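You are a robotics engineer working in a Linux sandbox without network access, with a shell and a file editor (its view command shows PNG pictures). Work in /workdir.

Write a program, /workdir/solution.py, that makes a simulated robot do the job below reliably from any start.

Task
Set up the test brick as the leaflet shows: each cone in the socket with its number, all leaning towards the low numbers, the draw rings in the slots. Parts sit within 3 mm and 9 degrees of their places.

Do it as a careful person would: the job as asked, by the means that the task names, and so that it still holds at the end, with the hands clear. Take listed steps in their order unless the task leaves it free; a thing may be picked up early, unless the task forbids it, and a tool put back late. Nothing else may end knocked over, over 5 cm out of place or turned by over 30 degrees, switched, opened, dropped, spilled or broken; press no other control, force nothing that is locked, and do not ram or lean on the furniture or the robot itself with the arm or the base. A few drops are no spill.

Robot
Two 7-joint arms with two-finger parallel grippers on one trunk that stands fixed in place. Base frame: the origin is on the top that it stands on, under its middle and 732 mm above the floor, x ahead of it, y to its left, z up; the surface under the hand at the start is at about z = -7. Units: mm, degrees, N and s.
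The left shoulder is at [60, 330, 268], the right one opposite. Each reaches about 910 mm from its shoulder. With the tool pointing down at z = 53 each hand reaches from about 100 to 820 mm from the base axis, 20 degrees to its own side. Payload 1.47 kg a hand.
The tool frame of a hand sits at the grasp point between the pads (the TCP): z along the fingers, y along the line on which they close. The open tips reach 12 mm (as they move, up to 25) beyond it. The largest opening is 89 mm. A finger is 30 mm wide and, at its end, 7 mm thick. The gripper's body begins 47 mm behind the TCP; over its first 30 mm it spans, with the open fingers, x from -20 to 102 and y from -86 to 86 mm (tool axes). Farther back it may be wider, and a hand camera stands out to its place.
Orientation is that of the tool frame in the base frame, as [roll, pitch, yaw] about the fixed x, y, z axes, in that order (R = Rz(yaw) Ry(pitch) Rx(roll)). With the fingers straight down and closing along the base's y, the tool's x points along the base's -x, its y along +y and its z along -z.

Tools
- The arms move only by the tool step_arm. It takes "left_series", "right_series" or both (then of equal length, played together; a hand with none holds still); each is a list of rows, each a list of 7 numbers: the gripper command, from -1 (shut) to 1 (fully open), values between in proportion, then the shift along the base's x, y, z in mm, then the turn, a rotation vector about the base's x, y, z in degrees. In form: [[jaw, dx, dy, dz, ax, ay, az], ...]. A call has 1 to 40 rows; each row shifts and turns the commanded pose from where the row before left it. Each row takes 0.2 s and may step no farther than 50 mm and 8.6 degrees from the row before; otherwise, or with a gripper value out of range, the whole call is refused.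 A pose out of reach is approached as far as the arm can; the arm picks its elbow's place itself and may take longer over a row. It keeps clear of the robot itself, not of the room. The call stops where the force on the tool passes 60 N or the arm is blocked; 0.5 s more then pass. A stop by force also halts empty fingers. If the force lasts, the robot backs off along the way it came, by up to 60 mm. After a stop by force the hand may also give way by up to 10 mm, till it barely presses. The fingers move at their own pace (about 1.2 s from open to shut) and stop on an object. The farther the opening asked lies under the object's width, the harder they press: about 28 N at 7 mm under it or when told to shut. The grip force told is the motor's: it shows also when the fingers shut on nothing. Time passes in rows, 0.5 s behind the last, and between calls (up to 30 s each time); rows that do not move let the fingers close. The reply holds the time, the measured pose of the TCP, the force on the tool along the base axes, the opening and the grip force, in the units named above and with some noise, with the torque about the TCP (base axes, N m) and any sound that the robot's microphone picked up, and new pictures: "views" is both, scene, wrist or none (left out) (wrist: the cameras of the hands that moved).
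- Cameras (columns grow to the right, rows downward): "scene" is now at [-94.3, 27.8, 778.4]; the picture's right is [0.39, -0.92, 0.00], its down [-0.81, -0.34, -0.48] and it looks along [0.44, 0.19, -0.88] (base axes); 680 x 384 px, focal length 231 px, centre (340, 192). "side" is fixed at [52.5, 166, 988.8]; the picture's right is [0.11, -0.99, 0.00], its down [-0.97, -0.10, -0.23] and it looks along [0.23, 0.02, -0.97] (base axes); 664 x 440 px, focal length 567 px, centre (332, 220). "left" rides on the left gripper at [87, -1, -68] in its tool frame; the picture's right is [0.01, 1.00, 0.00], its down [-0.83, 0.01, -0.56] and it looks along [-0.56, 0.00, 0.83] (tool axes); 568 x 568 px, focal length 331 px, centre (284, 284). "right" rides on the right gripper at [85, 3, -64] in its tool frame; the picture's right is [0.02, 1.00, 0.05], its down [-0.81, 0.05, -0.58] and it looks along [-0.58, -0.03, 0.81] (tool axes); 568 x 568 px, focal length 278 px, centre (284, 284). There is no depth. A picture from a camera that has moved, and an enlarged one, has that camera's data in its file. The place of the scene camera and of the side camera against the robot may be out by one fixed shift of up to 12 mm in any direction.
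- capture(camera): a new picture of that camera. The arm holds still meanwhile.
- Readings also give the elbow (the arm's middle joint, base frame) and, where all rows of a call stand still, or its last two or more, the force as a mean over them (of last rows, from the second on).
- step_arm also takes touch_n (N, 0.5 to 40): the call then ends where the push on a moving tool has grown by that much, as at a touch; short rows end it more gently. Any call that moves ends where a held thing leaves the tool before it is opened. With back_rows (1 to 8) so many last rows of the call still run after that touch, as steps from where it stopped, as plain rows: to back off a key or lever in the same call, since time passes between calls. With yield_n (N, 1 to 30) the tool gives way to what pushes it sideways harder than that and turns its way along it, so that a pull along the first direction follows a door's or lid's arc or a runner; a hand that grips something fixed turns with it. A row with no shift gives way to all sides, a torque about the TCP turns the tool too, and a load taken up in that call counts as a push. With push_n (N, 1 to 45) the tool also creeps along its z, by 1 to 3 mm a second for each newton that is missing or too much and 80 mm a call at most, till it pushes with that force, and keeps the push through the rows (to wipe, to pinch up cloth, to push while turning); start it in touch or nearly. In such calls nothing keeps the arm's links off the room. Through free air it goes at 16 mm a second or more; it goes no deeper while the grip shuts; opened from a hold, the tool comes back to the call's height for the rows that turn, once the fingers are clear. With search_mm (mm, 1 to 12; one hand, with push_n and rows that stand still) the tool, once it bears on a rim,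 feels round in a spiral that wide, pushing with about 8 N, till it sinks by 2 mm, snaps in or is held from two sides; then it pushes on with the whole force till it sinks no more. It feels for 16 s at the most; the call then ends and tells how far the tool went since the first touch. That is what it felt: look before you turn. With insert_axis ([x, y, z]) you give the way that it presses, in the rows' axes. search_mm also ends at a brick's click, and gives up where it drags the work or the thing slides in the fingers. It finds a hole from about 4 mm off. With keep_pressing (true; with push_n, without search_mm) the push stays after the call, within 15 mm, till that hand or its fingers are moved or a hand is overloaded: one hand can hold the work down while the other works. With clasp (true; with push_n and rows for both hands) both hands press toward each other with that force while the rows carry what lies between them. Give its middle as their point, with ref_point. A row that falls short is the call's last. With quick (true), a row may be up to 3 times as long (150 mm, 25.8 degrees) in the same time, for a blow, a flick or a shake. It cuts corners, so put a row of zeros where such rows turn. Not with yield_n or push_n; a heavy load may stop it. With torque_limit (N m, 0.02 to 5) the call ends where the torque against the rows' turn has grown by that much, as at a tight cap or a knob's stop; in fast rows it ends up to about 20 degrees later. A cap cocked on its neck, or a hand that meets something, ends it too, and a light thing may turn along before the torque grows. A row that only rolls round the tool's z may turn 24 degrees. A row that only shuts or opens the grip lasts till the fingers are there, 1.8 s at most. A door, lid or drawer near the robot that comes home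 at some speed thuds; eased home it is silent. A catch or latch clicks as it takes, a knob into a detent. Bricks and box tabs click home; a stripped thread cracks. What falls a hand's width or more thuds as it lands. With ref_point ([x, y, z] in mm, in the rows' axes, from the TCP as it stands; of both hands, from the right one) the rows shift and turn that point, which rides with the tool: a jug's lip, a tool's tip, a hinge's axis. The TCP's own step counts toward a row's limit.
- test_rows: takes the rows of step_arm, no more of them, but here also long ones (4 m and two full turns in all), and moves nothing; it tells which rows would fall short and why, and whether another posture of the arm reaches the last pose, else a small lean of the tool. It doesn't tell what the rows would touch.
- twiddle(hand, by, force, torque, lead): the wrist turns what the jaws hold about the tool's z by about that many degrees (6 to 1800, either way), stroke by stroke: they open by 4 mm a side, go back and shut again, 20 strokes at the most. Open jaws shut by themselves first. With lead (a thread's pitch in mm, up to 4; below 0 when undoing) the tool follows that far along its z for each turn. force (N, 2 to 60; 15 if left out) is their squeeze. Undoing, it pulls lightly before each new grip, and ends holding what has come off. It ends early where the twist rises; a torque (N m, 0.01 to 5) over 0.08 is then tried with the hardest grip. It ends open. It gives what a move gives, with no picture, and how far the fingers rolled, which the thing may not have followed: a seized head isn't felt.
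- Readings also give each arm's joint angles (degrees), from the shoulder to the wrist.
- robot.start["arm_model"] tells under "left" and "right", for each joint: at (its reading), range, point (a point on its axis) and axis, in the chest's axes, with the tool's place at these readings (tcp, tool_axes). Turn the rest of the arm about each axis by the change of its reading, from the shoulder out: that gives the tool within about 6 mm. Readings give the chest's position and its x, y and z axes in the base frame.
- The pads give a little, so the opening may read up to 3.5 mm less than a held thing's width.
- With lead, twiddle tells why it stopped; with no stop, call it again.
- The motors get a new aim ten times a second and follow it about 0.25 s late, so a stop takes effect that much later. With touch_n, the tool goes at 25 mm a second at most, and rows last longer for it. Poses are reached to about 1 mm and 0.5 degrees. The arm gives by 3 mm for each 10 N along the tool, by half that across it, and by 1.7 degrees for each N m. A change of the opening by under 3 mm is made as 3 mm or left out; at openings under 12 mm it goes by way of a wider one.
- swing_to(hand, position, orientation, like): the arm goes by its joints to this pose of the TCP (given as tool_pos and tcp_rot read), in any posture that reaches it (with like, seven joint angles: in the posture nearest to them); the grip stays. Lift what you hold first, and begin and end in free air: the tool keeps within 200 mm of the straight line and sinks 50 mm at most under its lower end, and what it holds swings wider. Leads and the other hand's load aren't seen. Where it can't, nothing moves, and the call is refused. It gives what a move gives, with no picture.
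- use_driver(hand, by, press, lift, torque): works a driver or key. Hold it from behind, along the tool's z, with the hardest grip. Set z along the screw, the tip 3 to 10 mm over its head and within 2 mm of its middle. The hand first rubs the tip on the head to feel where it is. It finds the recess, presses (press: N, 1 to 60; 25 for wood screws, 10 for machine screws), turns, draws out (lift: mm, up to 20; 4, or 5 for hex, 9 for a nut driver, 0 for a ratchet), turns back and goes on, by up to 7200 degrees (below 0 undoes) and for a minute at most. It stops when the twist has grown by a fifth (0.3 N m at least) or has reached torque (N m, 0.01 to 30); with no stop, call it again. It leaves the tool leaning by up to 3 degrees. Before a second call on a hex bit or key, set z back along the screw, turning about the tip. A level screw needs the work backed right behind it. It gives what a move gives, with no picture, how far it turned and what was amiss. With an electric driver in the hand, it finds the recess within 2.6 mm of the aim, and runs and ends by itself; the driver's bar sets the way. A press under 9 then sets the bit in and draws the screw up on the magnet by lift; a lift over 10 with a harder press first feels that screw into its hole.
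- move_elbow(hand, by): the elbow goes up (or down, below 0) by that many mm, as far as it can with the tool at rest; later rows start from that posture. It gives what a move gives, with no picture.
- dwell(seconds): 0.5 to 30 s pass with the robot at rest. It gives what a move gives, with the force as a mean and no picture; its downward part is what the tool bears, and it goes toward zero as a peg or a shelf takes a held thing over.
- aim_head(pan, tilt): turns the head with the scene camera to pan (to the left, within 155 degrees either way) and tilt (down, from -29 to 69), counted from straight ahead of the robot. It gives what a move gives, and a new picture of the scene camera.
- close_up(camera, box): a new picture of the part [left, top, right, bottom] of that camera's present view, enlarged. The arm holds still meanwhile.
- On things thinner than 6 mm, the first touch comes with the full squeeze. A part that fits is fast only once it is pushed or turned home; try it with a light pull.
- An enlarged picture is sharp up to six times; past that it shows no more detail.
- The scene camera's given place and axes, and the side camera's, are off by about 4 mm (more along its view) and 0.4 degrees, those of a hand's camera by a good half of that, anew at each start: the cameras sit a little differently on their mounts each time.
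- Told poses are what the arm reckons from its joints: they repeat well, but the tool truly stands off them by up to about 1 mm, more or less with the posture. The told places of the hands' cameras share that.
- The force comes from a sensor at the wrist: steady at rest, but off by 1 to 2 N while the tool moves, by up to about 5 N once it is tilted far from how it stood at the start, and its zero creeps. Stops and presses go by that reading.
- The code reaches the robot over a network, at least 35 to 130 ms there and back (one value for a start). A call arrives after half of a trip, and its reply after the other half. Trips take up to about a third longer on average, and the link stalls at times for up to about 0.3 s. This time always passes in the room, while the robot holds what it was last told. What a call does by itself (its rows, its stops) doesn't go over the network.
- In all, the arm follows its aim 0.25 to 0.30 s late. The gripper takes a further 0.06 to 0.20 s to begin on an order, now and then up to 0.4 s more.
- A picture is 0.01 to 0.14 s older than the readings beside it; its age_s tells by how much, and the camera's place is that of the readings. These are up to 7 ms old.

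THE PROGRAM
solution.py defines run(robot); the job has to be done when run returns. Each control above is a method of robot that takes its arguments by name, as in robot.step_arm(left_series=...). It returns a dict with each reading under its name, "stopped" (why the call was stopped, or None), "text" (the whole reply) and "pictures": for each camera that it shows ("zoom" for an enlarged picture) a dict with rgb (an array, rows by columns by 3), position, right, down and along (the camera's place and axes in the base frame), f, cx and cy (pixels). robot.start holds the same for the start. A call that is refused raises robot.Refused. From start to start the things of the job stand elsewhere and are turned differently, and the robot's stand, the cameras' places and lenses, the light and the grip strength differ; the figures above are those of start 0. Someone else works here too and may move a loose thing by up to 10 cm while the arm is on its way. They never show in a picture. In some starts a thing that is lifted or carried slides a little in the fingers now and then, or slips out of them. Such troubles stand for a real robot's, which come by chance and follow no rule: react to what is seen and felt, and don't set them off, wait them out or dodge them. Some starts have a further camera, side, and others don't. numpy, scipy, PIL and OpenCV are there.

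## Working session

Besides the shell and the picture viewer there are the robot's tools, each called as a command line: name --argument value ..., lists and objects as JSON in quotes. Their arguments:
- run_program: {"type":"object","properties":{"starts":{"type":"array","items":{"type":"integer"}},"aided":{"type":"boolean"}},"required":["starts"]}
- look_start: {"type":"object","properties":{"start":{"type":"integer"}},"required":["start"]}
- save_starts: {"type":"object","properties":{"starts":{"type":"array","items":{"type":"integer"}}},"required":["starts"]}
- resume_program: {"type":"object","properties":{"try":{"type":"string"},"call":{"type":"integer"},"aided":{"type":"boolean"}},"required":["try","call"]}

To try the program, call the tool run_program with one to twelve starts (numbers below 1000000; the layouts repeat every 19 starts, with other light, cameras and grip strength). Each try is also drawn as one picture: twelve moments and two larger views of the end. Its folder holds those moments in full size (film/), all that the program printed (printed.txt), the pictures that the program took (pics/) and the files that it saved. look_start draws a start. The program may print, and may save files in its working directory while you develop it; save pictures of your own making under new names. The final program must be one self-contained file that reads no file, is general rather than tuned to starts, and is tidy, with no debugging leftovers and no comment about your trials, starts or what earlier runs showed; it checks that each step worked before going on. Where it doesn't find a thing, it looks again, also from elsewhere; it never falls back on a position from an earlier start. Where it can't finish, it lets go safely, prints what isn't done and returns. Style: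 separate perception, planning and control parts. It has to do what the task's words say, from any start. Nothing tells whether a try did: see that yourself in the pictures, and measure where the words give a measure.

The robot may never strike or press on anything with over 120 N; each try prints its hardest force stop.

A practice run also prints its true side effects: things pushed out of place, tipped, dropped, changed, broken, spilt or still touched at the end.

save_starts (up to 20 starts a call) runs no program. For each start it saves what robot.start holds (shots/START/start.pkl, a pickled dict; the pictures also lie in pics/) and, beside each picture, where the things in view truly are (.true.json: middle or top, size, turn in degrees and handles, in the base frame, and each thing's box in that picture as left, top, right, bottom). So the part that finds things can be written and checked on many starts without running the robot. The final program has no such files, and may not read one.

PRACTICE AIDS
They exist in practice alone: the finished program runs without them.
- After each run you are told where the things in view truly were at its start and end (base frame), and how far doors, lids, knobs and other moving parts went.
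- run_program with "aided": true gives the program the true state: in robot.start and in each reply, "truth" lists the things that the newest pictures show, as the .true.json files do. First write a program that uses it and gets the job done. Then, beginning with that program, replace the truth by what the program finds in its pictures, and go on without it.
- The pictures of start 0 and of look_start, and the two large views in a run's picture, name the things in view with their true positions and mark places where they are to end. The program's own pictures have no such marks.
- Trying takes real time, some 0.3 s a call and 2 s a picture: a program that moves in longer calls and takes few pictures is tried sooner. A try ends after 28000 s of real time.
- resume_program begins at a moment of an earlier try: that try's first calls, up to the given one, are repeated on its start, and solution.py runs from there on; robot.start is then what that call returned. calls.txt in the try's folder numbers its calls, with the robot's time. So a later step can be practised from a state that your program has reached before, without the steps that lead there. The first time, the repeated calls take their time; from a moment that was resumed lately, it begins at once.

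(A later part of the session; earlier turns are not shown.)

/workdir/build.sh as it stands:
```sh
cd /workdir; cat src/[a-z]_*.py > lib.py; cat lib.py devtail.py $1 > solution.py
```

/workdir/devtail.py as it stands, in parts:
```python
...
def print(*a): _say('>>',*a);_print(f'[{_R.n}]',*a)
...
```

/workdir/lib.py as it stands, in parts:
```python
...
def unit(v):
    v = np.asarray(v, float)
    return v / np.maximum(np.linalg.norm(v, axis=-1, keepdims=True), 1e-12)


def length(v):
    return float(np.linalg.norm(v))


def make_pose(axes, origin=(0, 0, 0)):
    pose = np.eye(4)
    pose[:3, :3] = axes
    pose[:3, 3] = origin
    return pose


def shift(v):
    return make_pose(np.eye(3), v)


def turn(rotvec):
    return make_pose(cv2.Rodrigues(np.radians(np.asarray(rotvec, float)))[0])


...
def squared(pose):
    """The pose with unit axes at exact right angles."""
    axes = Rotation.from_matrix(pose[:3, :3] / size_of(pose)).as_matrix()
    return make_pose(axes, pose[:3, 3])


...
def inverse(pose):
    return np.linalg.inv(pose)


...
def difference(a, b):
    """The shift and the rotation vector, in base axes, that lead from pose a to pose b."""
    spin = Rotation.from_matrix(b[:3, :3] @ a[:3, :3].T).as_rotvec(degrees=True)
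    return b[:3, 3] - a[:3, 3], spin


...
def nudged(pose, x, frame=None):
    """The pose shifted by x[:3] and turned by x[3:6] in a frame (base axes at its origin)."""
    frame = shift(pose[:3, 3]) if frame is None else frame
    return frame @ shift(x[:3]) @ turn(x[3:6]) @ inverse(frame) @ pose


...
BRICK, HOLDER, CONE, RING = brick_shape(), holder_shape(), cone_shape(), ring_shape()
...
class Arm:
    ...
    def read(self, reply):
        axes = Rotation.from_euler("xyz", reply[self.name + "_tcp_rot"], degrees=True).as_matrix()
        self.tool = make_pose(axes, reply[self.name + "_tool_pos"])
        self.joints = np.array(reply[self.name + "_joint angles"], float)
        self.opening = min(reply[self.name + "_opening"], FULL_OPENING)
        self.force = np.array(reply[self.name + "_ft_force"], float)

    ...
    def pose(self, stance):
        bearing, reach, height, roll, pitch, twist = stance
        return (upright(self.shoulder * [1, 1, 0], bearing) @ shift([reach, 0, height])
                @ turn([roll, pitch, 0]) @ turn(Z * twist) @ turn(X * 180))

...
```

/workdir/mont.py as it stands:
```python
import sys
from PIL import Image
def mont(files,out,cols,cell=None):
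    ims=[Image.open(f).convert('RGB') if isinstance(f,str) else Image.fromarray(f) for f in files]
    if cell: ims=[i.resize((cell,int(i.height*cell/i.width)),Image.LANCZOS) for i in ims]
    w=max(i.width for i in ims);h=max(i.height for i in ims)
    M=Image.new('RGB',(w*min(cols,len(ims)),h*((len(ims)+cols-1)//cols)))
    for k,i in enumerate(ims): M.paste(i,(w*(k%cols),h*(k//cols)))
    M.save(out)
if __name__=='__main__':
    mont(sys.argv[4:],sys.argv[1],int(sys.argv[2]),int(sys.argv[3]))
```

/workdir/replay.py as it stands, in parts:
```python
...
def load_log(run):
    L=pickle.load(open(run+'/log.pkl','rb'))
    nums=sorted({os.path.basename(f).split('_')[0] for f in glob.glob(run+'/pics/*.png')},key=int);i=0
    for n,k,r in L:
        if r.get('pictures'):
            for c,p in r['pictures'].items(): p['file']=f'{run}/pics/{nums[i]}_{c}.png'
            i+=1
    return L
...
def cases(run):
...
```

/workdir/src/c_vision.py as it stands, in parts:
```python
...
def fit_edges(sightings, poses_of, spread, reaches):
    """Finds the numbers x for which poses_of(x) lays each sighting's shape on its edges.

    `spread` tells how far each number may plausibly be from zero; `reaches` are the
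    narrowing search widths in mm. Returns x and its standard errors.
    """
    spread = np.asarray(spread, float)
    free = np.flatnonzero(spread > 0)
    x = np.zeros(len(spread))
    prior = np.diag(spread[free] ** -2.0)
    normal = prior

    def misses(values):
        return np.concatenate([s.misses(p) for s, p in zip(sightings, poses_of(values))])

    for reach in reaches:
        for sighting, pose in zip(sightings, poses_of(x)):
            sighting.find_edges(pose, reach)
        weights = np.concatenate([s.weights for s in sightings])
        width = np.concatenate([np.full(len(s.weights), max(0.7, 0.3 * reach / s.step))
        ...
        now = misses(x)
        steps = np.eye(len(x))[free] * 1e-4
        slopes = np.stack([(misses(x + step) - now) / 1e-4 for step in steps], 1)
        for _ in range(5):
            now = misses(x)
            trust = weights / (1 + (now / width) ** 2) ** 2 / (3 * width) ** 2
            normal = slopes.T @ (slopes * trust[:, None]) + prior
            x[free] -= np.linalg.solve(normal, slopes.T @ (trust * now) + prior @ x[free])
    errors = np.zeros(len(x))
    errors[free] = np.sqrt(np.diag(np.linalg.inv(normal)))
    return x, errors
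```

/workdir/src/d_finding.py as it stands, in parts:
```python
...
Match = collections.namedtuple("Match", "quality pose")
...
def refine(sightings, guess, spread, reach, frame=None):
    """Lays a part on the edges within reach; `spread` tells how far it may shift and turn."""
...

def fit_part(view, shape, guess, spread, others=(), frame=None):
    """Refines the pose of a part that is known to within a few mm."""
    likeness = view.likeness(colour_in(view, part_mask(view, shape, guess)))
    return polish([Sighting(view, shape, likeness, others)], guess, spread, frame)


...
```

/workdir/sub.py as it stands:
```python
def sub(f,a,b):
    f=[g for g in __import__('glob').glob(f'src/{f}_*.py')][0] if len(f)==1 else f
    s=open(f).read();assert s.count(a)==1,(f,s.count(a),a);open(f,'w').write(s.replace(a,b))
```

```bash
cd /workdir && cat t20.py dev.py | head -70; grep -h "  hold" runs/0*/trace.txt | awk '{print $NF}' | sort -n | uniq -c | tr '\n' ';'; grep -n "fit_edges\|refine(\|polish(" src/*.py | cut -c1-150
```

```text
from dev import *;import lib,replay,sys;from lib import *;from ev import err
for run in sorted(glob.glob('runs/'+sys.argv[1])):
  L=replay.load_log(run);last=None
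  for c in replay.cases(run):
    if c['fn']=='fit_block' and c['args'][1][1]=='BRICK': eb=err(BRICK,c['result'][1],c['truth']);last=c['caller']
    if c['caller']=='see_hold' and c['args'][1][1]=='CONE' and last=='track_block':
        v,sh,g,sp,o,fr=replay.dec(c['args'],lib)
        s=Sighting(v,sh,v.likeness(colour_in(v,part_mask(v,sh,g))),o)
        p=c['result'][1]
        for i in range(2):
            x,e=fit_edges([s],lambda x:[nudged(p,x,fr)],[30,30,30,30,30,30],[2,1,.6,.6]);p=nudged(p,x,fr)
        m=apply(p,CONE.middle);t=min((t for t in c['truth'] if t['name']=='firing cone'),key=lambda t:length(m-t['centre']))
        R=fr[:3,:3];E=lambda p:(err(CONE,p,c['truth'])-eb)[:3]@R
        print(run[-3:],c['n'],'slide',np.round(-E(g),1),'old',np.round(E(c['result'][1]),1),'free',np.round(E(p),1),round(s.support(p),2),'tilt',t['tilt'],round(angle_between(p[:3,2],Z),1),'se',np.round(e[[0,2,4]],1))
import numpy as np, cv2, pickle, json, glob, os
from PIL import Image
from mont import mont
def truth(s):
    th={}
    for f in glob.glob(f'shots/{s}/pics/*.true.json'):
        for t in json.load(open(f))['things']:
            th[(t['name'],tuple(t['centre']))]=t
    return list(th.values())
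def start(s): return pickle.load(open(f'shots/{s}/start.pkl','rb'))
def loadpic(f):
    f=f.rsplit('.',1)[0] if f.endswith(('.png','.json')) else f
    d=json.load(open(f+'.json'))
    for k in ('position','right','down','along'): d[k]=np.array(d[k])
    d['rgb']=np.array(Image.open(f+'.png').convert('RGB'));return d
def proj(p,X):
    d=np.asarray(X,float)-p['position']; z=d@p['along']
    return np.stack([p['cx']+p['f']*(d@p['right'])/z,p['cy']+p['f']*(d@p['down'])/z],-1)
def rect(p,o,u,v,W,H):
    j,i=np.meshgrid((np.arange(W)+.5)/W,(np.arange(H)+.5)/H)
    X=o+j[...,None]*u+i[...,None]*v
    q=(proj(p,X)-.5).astype(np.float32)
    return cv2.remap(p['rgb'],q[...,0],q[...,1],cv2.INTER_CUBIC)
def Rz(a):
    a=np.radians(a);return np.array([[np.cos(a),-np.sin(a),0],[np.sin(a),np.cos(a),0],[0,0,1]])
from scipy.spatial.transform import Rotation as Rot
def grid(im,x0,y0,ppm,step,sy=-1):
    im=im.copy();H,W=im.shape[:2]
    for x in np.arange(np.ceil(x0/step)*step,x0+W/ppm,step):
        u=int((x-x0)*ppm);im[::4,u]=(0,255,255);cv2.putText(im,str(int(x)),(u+1,10),0,.33,(255,255,0),1)
    for k in range(-1000,1000):
        y=k*step;v=int((y-y0)*ppm*sy)
        if 0<=v<H: im[v,::4]=(0,255,255);cv2.putText(im,str(int(y)),(0,v-1),0,.33,(255,255,0),1)
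    return im
def tool(rd,h): return np.array(rd[h+'_tool_pos']),Rot.from_euler('xyz',rd[h+'_tcp_rot'],degrees=True).as_matrix()
def draw(s,pose,im=None,k=1):
    import lib
    im=np.ascontiguousarray(s.view.rgb.astype(np.uint8)) if im is None else im
    if k>1 and im.shape[1]==s.view.size[0]: im=cv2.resize(im,None,fx=k,fy=k,interpolation=cv2.INTER_CUBIC)
    if not len(s.points): return im
    m=s.misses(pose);q=s.view.project(lib.apply(pose,s.points))*k
    for (u,v),e,w in zip(q,m,s.weights):
        cv2.circle(im,(int(u),int(v)),1,(0,255,0) if abs(e)<max(1.2,.3/s.step) and w>.3 else (255,0,255),-1)
    return im
np.set_printoptions(precision=2,suppress=True,linewidth=170)
     10 9.90;      8 10.40;     10 10.50;      9 10.60;     26 10.80;      7 10.90;      9 11.10;     28 11.20;      4 11.30;      4 11.60;      2 11.70;      8 13.90;     20 14.00;      2 14.30;      6 14.40;      6 14.50;     16 14.70;      4 15.20;      2 44.00;src/c_vision.py:180:def fit_edges(sightings, poses_of, spread, reaches):
src/d_finding.py:57:        x, _ = fit_edges([sighting], poses, [30, 30, 2, 0, 0, 8, 0.06], [25, 18, 12, 8, 6])
src/d_finding.py:84:    x, _ = fit_edges([sighting], lambda x: [tool @ shift(x)], [3, 3, 3], [7, 5, 3, 2, 1, 0.7])
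src/d_finding.py:109:    x, _ = fit_edges([sighting], poses, [doubt, doubt, height_doubt, 0, 0, doubt / 2, size_doubt], reaches)
src/d_finding.py:167:    x, _ = fit_edges(sightings, poses, [5, 5, 6, 0, 0, 2, 0.04], [6, 4, 3, 2, 1.5, 1])
src/d_finding.py:184:def refine(sightings, guess, spread, reach, frame=None):
src/d_finding.py:189:    x, _ = fit_edges(sightings, poses, spread, [r for r in (8, 5, 3, 2, 1, 0.6) if r <= reach])
src/d_finding.py:193:def polish(sightings, guess, spread, frame=None):
src/d_finding.py:195:    best = best_of(refine(sightings, guess, spread, reach, frame) for reach in (1, 2 * max(spread[:3])))
src/d_finding.py:200:        rival = refine(sightings, start, spread, 3 if k % 3 else 2, frame)
src/d_finding.py:209:    return polish([Sighting(view, shape, likeness, others)], guess, spread, frame)
src/d_finding.py:216:    rough = best_of(refine(sightings, floor @ turn(Z * yaw), RESTING, 5) for yaw in range(0, 360, 20))
src/d_finding.py:280:    match = best_of(refine([sighting], guess.pose, RESTING, 3) for guess in guesses[:16])
src/d_finding.py:281:    return polish([sighting], match.pose, RESTING) if match.quality > 0.3 else match
src/d_finding.py:308:    rough = best_of(refine(sightings, make_pose(scale * axes, place) @ shift(-heart), LOOSE, 5)
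src/d_finding.py:310:    return polish(sightings, rough.pose, LOOSE)
```

```bash
cd /workdir && cat > e1.py <<'EOF'
from sub import sub
sub('c','''def fit_edges(sightings, poses_of, spread, reaches):''','''def fit_edges(sightings, poses_of, spread, reaches, start=0.0):''')
sub('c','''narrowing search widths in mm. Returns x and its standard errors.''','''narrowing search widths in mm.''')
sub('c','''    x = np.zeros(len(spread))
    prior = np.diag(spread[free] ** -2.0)
    normal = prior
''','''    x = np.zeros(len(spread)) + start
    prior = np.diag(spread[free] ** -2.0)
''')
sub('c','''    errors = np.zeros(len(x))
    errors[free] = np.sqrt(np.diag(np.linalg.inv(normal)))
    return x, errors''','''    return x''')
s=open('src/d_finding.py').read().replace('x, _ = fit_edges','x = fit_edges');open('src/d_finding.py','w').write(s)
a=s.index('def refine(');b=s.index('def fit_part(')
sub('d',s[a:b],'''def refine(sightings, guess, spread, reach, shakes=0, frame=None):
    """Lays a part on the edges within reach; `spread` tells how far it may shift and turn.

    A poor fit may have caught on a wrong edge, and is shaken up to so many times.
    """
    def poses(x):
        return [nudged(guess, x, frame)] * len(sightings)

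    def attempt(start, widest):
        reaches = [r for r in (8, 5, 3, 2, 1, 0.6) if r <= widest]
        x = fit_edges(sightings, poses, spread, reaches, start)
        support = np.mean([s.support(pose) for s, pose in zip(sightings, poses(x))])
        return support - 0.003 * length(x / np.maximum(spread, 1e-6)) ** 2, x

    quality, best = attempt(0.0, reach)
    for k, jolt in enumerate(np.random.default_rng(0).normal(size=(shakes, 6)) * spread):
        if k and quality > 0.96 - k / 600:
            break
        start, widest = ((best + jolt / 2, 2), (best + jolt / 2, 3), (jolt, 3))[k % 3] if k else (0.0, 1)
        rival, x = attempt(start, widest)
        if rival > quality + 0.005:
            quality, best = rival, x
    return Match(quality, poses(best)[0])


def polish(sightings, guess, spread, frame=None):
    return refine(sightings, guess, spread, max(3, 2 * max(spread[:3])), 36, frame)


''')
EOF
python e1.py; sh build.sh
cat > t21.py <<'EOF'
from dev import *;import lib,replay,sys;from lib import *;from ev import err
R_={}
for run in sorted(glob.glob('runs/0[01][089]*')):
  L=[l for l in replay.load_log(run) if 'refused' not in l[2]];last=None
  for c in replay.cases(run):
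    if c['fn']=='fit_block' and c['args'][1][1]=='BRICK': eb=err(BRICK,c['result'][1],c['truth']);last=c['caller']
    if c['caller']=='see_hold' and last=='track_block':
        v,sh,g,sp,o,fr=replay.dec(c['args'],lib)
        hand=L[c['n']][1]['camera'];now=L[c['n']][2].get(hand+'_opening') or [l for l in L[:c['n']] if hand+'_opening' in l[2]][-1][2][hand+'_opening']
        k=c['n']
        while not (L[k-1][0]=='step_arm' and L[k-1][1].get(hand+'_series',[[-1]])[0][0]>-1): k-=1
        was=L[k][2][hand+'_opening']
        slide=(was-now)/0.173 if sh is CONE else 0
        g2=shift(-unit(g[:3,2])*slide)@g
        y=fr[:3,1];x=unit(np.cross(y,-Z));f2=make_pose(np.stack([x,y,np.cross(x,y)],1),fr[:3,3])
        R=f2[:3,:3];E=lambda p:(err(sh,p,c['truth'])-eb)[:3]@R
        out={'guess':E(g),'old':E(c['result'][1])};q=[]
        for nm,s in (('a',[1.2,.7,1.2 if sh is CONE else 4,4,4,2]),('b',[.6,.6,.8 if sh is CONE else 4,4,4,2])):
            m=fit_part(v,sh,g2,s,o,f2);out[nm]=E(m.pose);q.append(round(float(m.quality),2))
        for k_,e in out.items(): R_.setdefault((sh is CONE,k_),[]).append(e)
        if max(np.abs(e).max() for e in out.values())>1.8 or min(q)<.85: print(run[-3:],c['n'],sh is CONE,round(slide,1),{k:np.round(e,1).tolist() for k,e in out.items()},q)
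for k,e in R_.items(): e=np.array(e);print(k,len(e),np.nanmean(e,0),np.nanstd(e,0),np.nanmax(np.abs(e),0))
EOF
python t21.py
```

```text
Traceback (most recent call last):
  File "/workdir/t21.py", line 12, in <module>
    was=L[k][2][hand+'_opening']
        ~~~~~~~^^^^^^^^^^^^^^^^^
KeyError: 'left_opening'
```

```bash
cd /workdir && python - <<'EOF'
s=open('t21.py').read()
s=s.replace("        was=L[k][2][hand+'_opening']","        while L[k][0]!='step_arm': k+=1\n        was=L[k][2][hand+'_opening']")
open('t21.py','w').write(s)
EOF
python t21.py
```

```text
rt1 192 True 0.0 {'guess': [-2.2, -1.0, 0.6], 'old': [-1.5, -0.6, 0.6], 'a': [-1.9, -0.7, 0.8], 'b': [-2.0, -0.7, 0.9]} [0.98, 0.98]
rt3 75 True 0.0 {'guess': [2.1, 1.4, 0.2], 'old': [1.0, 1.6, 0.5], 'a': [1.5, 1.6, 0.0], 'b': [1.8, 1.6, 0.3]} [0.97, 0.93]
rt3 103 True 0.0 {'guess': [2.4, -1.0, 0.5], 'old': [1.5, -0.5, -0.2], 'a': [1.5, -0.6, -0.3], 'b': [2.0, -0.5, -0.0]} [0.98, 0.91]
rt3 159 True 0.0 {'guess': [2.1, -0.3, 0.4], 'old': [2.3, -0.0, 0.4], 'a': [2.4, 0.6, 0.4], 'b': [2.1, 0.5, 0.3]} [0.98, 0.92]
rt5 134 True 0.0 {'guess': [1.9, -0.0, 0.1], 'old': [0.8, -0.1, 0.1], 'a': [1.1, -0.1, -0.3], 'b': [1.4, -0.1, -0.5]} [0.98, 0.97]
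rt5 162 True 0.0 {'guess': [0.9, 0.9, 0.7], 'old': [-2.5, 0.1, 0.3], 'a': [0.3, 0.8, 0.6], 'b': [0.6, 0.8, 0.7]} [0.5, 0.49]
rt5 194 False 0 {'guess': [-0.8, 1.0, 0.7], 'old': [-0.7, -0.3, 0.7], 'a': [-0.8, -0.2, 0.7], 'b': [-0.7, -0.0, 0.7]} [0.95, 0.77]
rt6 117 True 0.0 {'guess': [-2.4, 0.4, -0.4], 'old': [-1.3, 0.5, -0.4], 'a': [-1.8, 0.4, -0.1], 'b': [-2.0, 0.4, 0.1]} [0.99, 0.99]
rt8 65 True 0.0 {'guess': [1.6, 2.0, 0.8], 'old': [1.2, 1.2, 0.1], 'a': [1.1, 1.2, 0.0], 'b': [1.3, 1.2, -0.1]} [0.98, 0.98]
rt8 180 True 0.0 {'guess': [1.4, -1.1, 0.6], 'old': [1.1, -0.8, 0.3], 'a': [0.9, -1.2, 0.2], 'b': [1.1, -1.1, 0.1]} [0.67, 0.67]
106 56 True 0.0 {'guess': [3.6, 0.5, 0.1], 'old': [2.6, -0.7, 0.9], 'a': [2.9, -0.7, 0.5], 'b': [3.2, -0.7, 0.3]} [0.97, 0.96]
106 81 True 0.0 {'guess': [4.2, 1.5, 1.0], 'old': [2.8, 0.5, 0.6], 'a': [3.1, 0.5, 0.3], 'b': [3.9, 1.7, 0.1]} [0.98, 0.55]
106 106 True 2.9 {'guess': [2.5, 1.2, -0.4], 'old': [1.8, 0.4, 0.2], 'a': [1.4, 0.5, 1.4], 'b': [1.7, 0.9, 2.0]} [0.93, 0.61]
106 131 True 2.9 {'guess': [2.2, -0.4, -2.3], 'old': [0.9, -0.3, -0.7], 'a': [0.7, -0.3, -0.7], 'b': [1.5, -0.3, -0.3]} [0.98, 0.91]
106 157 True 0.0 {'guess': [4.0, -1.3, -0.5], 'old': [3.1, -0.9, -0.6], 'a': [3.3, -0.9, -0.9], 'b': [3.5, -1.0, -1.1]} [0.99, 0.99]
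106 244 False 0 {'guess': [1.0, -0.0, -4.2], 'old': [0.9, 0.4, 1.2], 'a': [1.0, 0.3, 1.1], 'b': [1.0, 0.3, 1.1]} [0.99, 0.99]
107 153 True 2.9 {'guess': [0.0, -0.9, 0.1], 'old': [-0.0, 0.1, 0.2], 'a': [-0.5, -0.1, 2.4], 'b': [-0.5, -0.2, 2.8]} [0.91, 0.9]
108 153 True 0.0 {'guess': [0.1, -0.4, 0.2], 'old': [-2.8, 0.2, 0.2], 'a': [0.0, 0.4, -0.1], 'b': [0.0, 0.4, -0.1]} [0.84, 0.84]
108 183 False 0 {'guess': [0.0, 2.3, -0.1], 'old': [0.1, 0.7, -0.6], 'a': [0.2, 1.0, -0.7], 'b': [0.1, 1.2, -0.5]} [0.95, 0.94]
109 171 False 0 {'guess': [-0.7, 2.3, 1.6], 'old': [-0.4, 1.1, 0.9], 'a': [-0.5, 1.7, 1.1], 'b': [-0.6, 1.8, 1.2]} [0.95, 0.94]
110 75 True 5.2 {'guess': [0.1, -0.1, -3.4], 'old': [2.8, -0.0, -2.1], 'a': [-0.2, -0.1, 0.7], 'b': [-0.3, -0.1, 0.7]} [0.98, 0.98]
110 113 True 0.0 {'guess': [0.9, 1.0, 0.0], 'old': [-0.7, -0.8, 1.1], 'a': [0.9, 1.2, 0.4], 'b': [0.7, 1.2, -0.1]} [0.7, 0.69]
(True, 'guess') 71 [ 0.21 -0.06  0.26] [1.35 0.86 0.78] [4.24 1.96 3.43]
(True, 'old') 71 [ 0.05 -0.07  0.08] [1.1  0.61 0.56] [3.14 1.6  2.14]
(True, 'a') 71 [-0.05 -0.04  0.2 ] [1.08 0.65 0.61] [3.34 1.64 2.42]
(True, 'b') 71 [ 0.04 -0.03  0.22] [1.19 0.68 0.68] [3.89 1.73 2.85]
(False, 'guess') 30 [-0.2   0.34  0.27] [0.59 0.9  1.05] [1.38 2.32 4.15]
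(False, 'old') 30 [-0.17  0.08  0.32] [0.54 0.55 0.47] [1.1  1.19 1.22]
(False, 'a') 30 [-0.18  0.14  0.33] [0.53 0.6  0.49] [1.14 1.69 1.28]
(False, 'b') 30 [-0.2   0.16  0.37] [0.53 0.63 0.51] [1.18 1.82 1.41]
```

```bash
cd /workdir && python show.py 010_110:113 010_108:153 009_5:162 009_8:180
```

```text
(no output)
```

View /workdir/v/a.png

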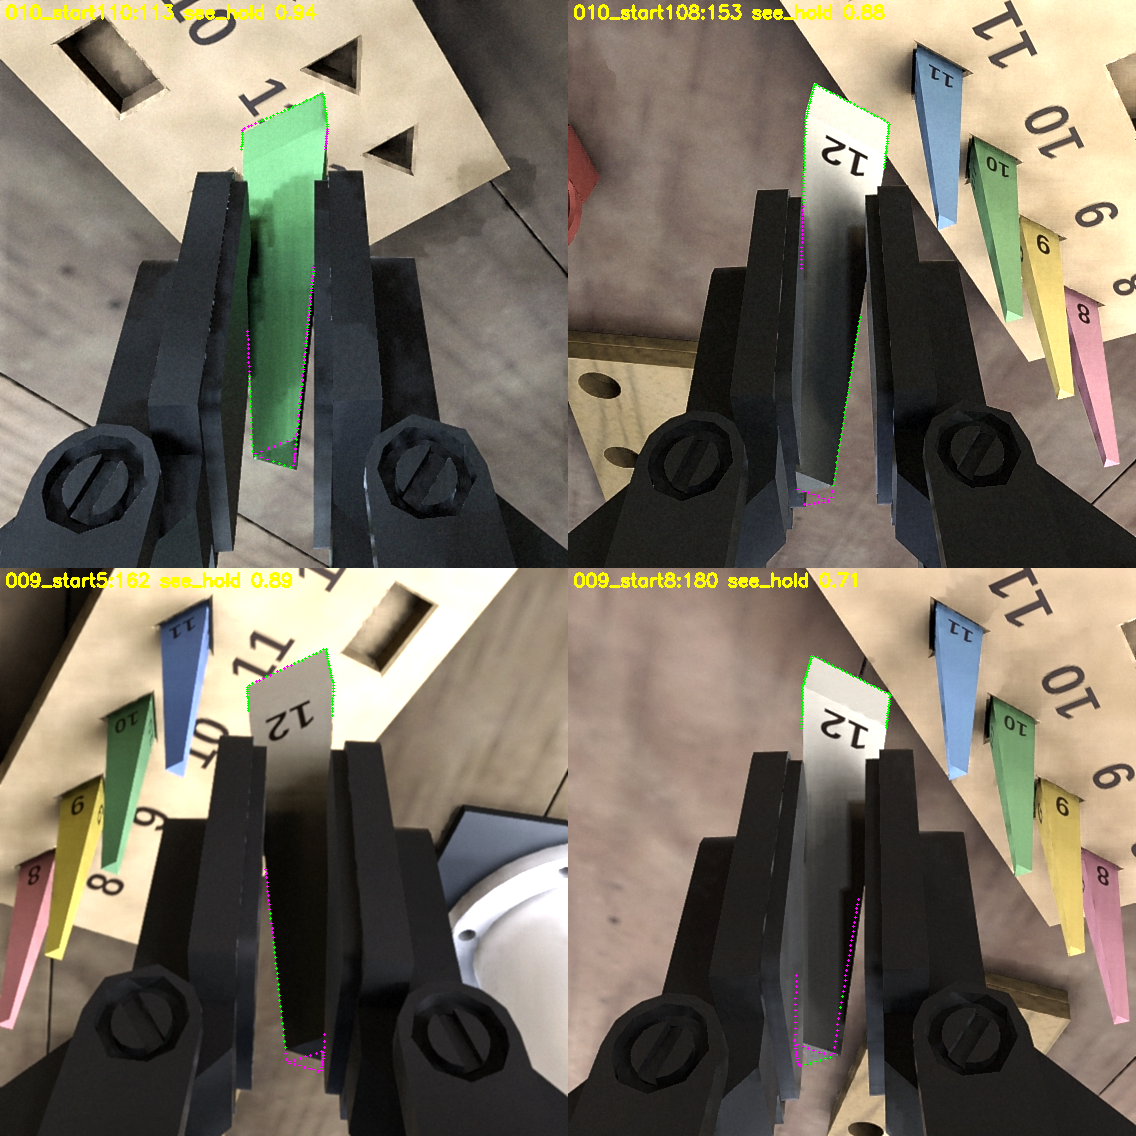

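```bash
cd /workdir && cat > t22.py <<'EOF'
from dev import *;import lib,replay,sys;from lib import *;from ev import err
ims=[]
for x_ in sys.argv[1:]:
  r,n=x_.split(':');run='runs/'+r.replace('_','_start')
  for c in replay.cases(run):
    if c['caller']=='see_hold' and c['n']==int(n):
        v,sh,g,sp,o,fr=replay.dec(c['args'],lib)
        y=fr[:3,1];x=unit(np.cross(y,-Z));f2=make_pose(np.stack([x,y,np.cross(x,y)],1),fr[:3,3])
        for s in ([1.5,1,2,4,4,2],[1.5,1,2,4,3,3],[3,1,3,5,5,4]):
            m=fit_part(v,sh,g,s,o,f2);d=inverse(f2)@m.pose@inverse(g)@f2
            print(x_,round(m.quality,2),np.concatenate(difference(np.eye(4),squared(d))),err(sh,m.pose,c['truth']))
EOF
python t22.py 010_110:113 010_108:153 009_5:162 009_8:180 010_110:75 010_106:106 010_106:131
```

```text
010_110:113 0.98 [ 0.01 -1.52 -0.18 -3.61 -0.76  0.28] [-0.38 -0.04  0.91  0.01]
010_110:113 0.98 [-0.01 -1.52 -0.15 -3.61 -0.75  0.33] [-0.37 -0.07  0.89 -0.04]
010_110:113 0.98 [ 0.06 -1.52 -0.22 -3.61 -0.8   0.35] [-0.41 -0.01  0.96 -0.06]
010_108:153 0.84 [ 0.02  0.76 -0.39  0.04 -0.02  0.72] [0.25 0.02 0.23 0.79]
010_108:153 0.85 [ 0.06  0.76 -0.41  0.07 -0.03  0.87] [0.3  0.02 0.26 0.64]
010_108:153 0.85 [ 0.23  0.76 -0.54  0.1  -0.15  1.  ] [0.47 0.02 0.37 0.52]
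009_5:162 0.98 [-0.91 -1.21 -0.99 -2.28 -0.41 -0.09] [0.24 0.69 1.12 0.3 ]
009_5:162 0.98 [-0.93 -1.21 -0.97 -2.28 -0.39 -0.12] [0.23 0.7  1.11 0.33]
009_5:162 0.98 [-1.39 -1.19 -0.62 -2.24 -0.04  0.06] [0.07 1.11 0.77 0.2 ]
009_8:180 0.94 [-0.34  1.04  0.04  3.41 -0.64 -0.23] [ 0.15 -0.16  0.35 -0.01]
009_8:180 0.94 [-0.38  1.03  0.07  3.4  -0.61 -0.31] [ 0.14 -0.12  0.32  0.07]
009_8:180 0.95 [-0.6   1.02  0.23  3.37 -0.44 -0.39] [0.08 0.08 0.17 0.12]
010_110:75 0.77 [0.39 0.35 1.49 4.16 1.47 0.69] [-0.41 -0.02  2.59 -0.77]
010_110:75 0.81 [0.62 0.4  1.78 4.23 0.9  0.96] [-0.59 -0.01  2.34 -0.95]
010_110:75 0.99 [ 1.23  0.58  3.01  4.59 -1.01  0.42] [-0.94  0.07  1.22 -0.14]
010_106:106 0.98 [-0.58 -1.21  0.93 -4.52 -1.82  0.03] [ 0.83 -1.12  1.19  0.28]
010_106:106 0.98 [-0.65 -1.2   0.99 -4.52 -1.75  0.04] [ 0.8  -1.06  1.14  0.28]
010_106:106 0.99 [-1.09 -1.18  1.34 -4.49 -1.44  0.12] [ 0.56 -0.71  0.8   0.25]
010_106:131 0.98 [-0.56 -0.43  1.22 -4.36 -1.79 -0.17] [ 1.38  1.27  2.83 -0.61]
010_106:131 0.98 [-0.63 -0.41  1.29 -4.36 -1.74 -0.21] [ 1.36  1.21  2.76 -0.56]
010_106:131 0.99 [-1.42 -0.36  2.01 -4.36 -1.29 -0.22] [ 1.05  0.5   2.03 -0.49]
```

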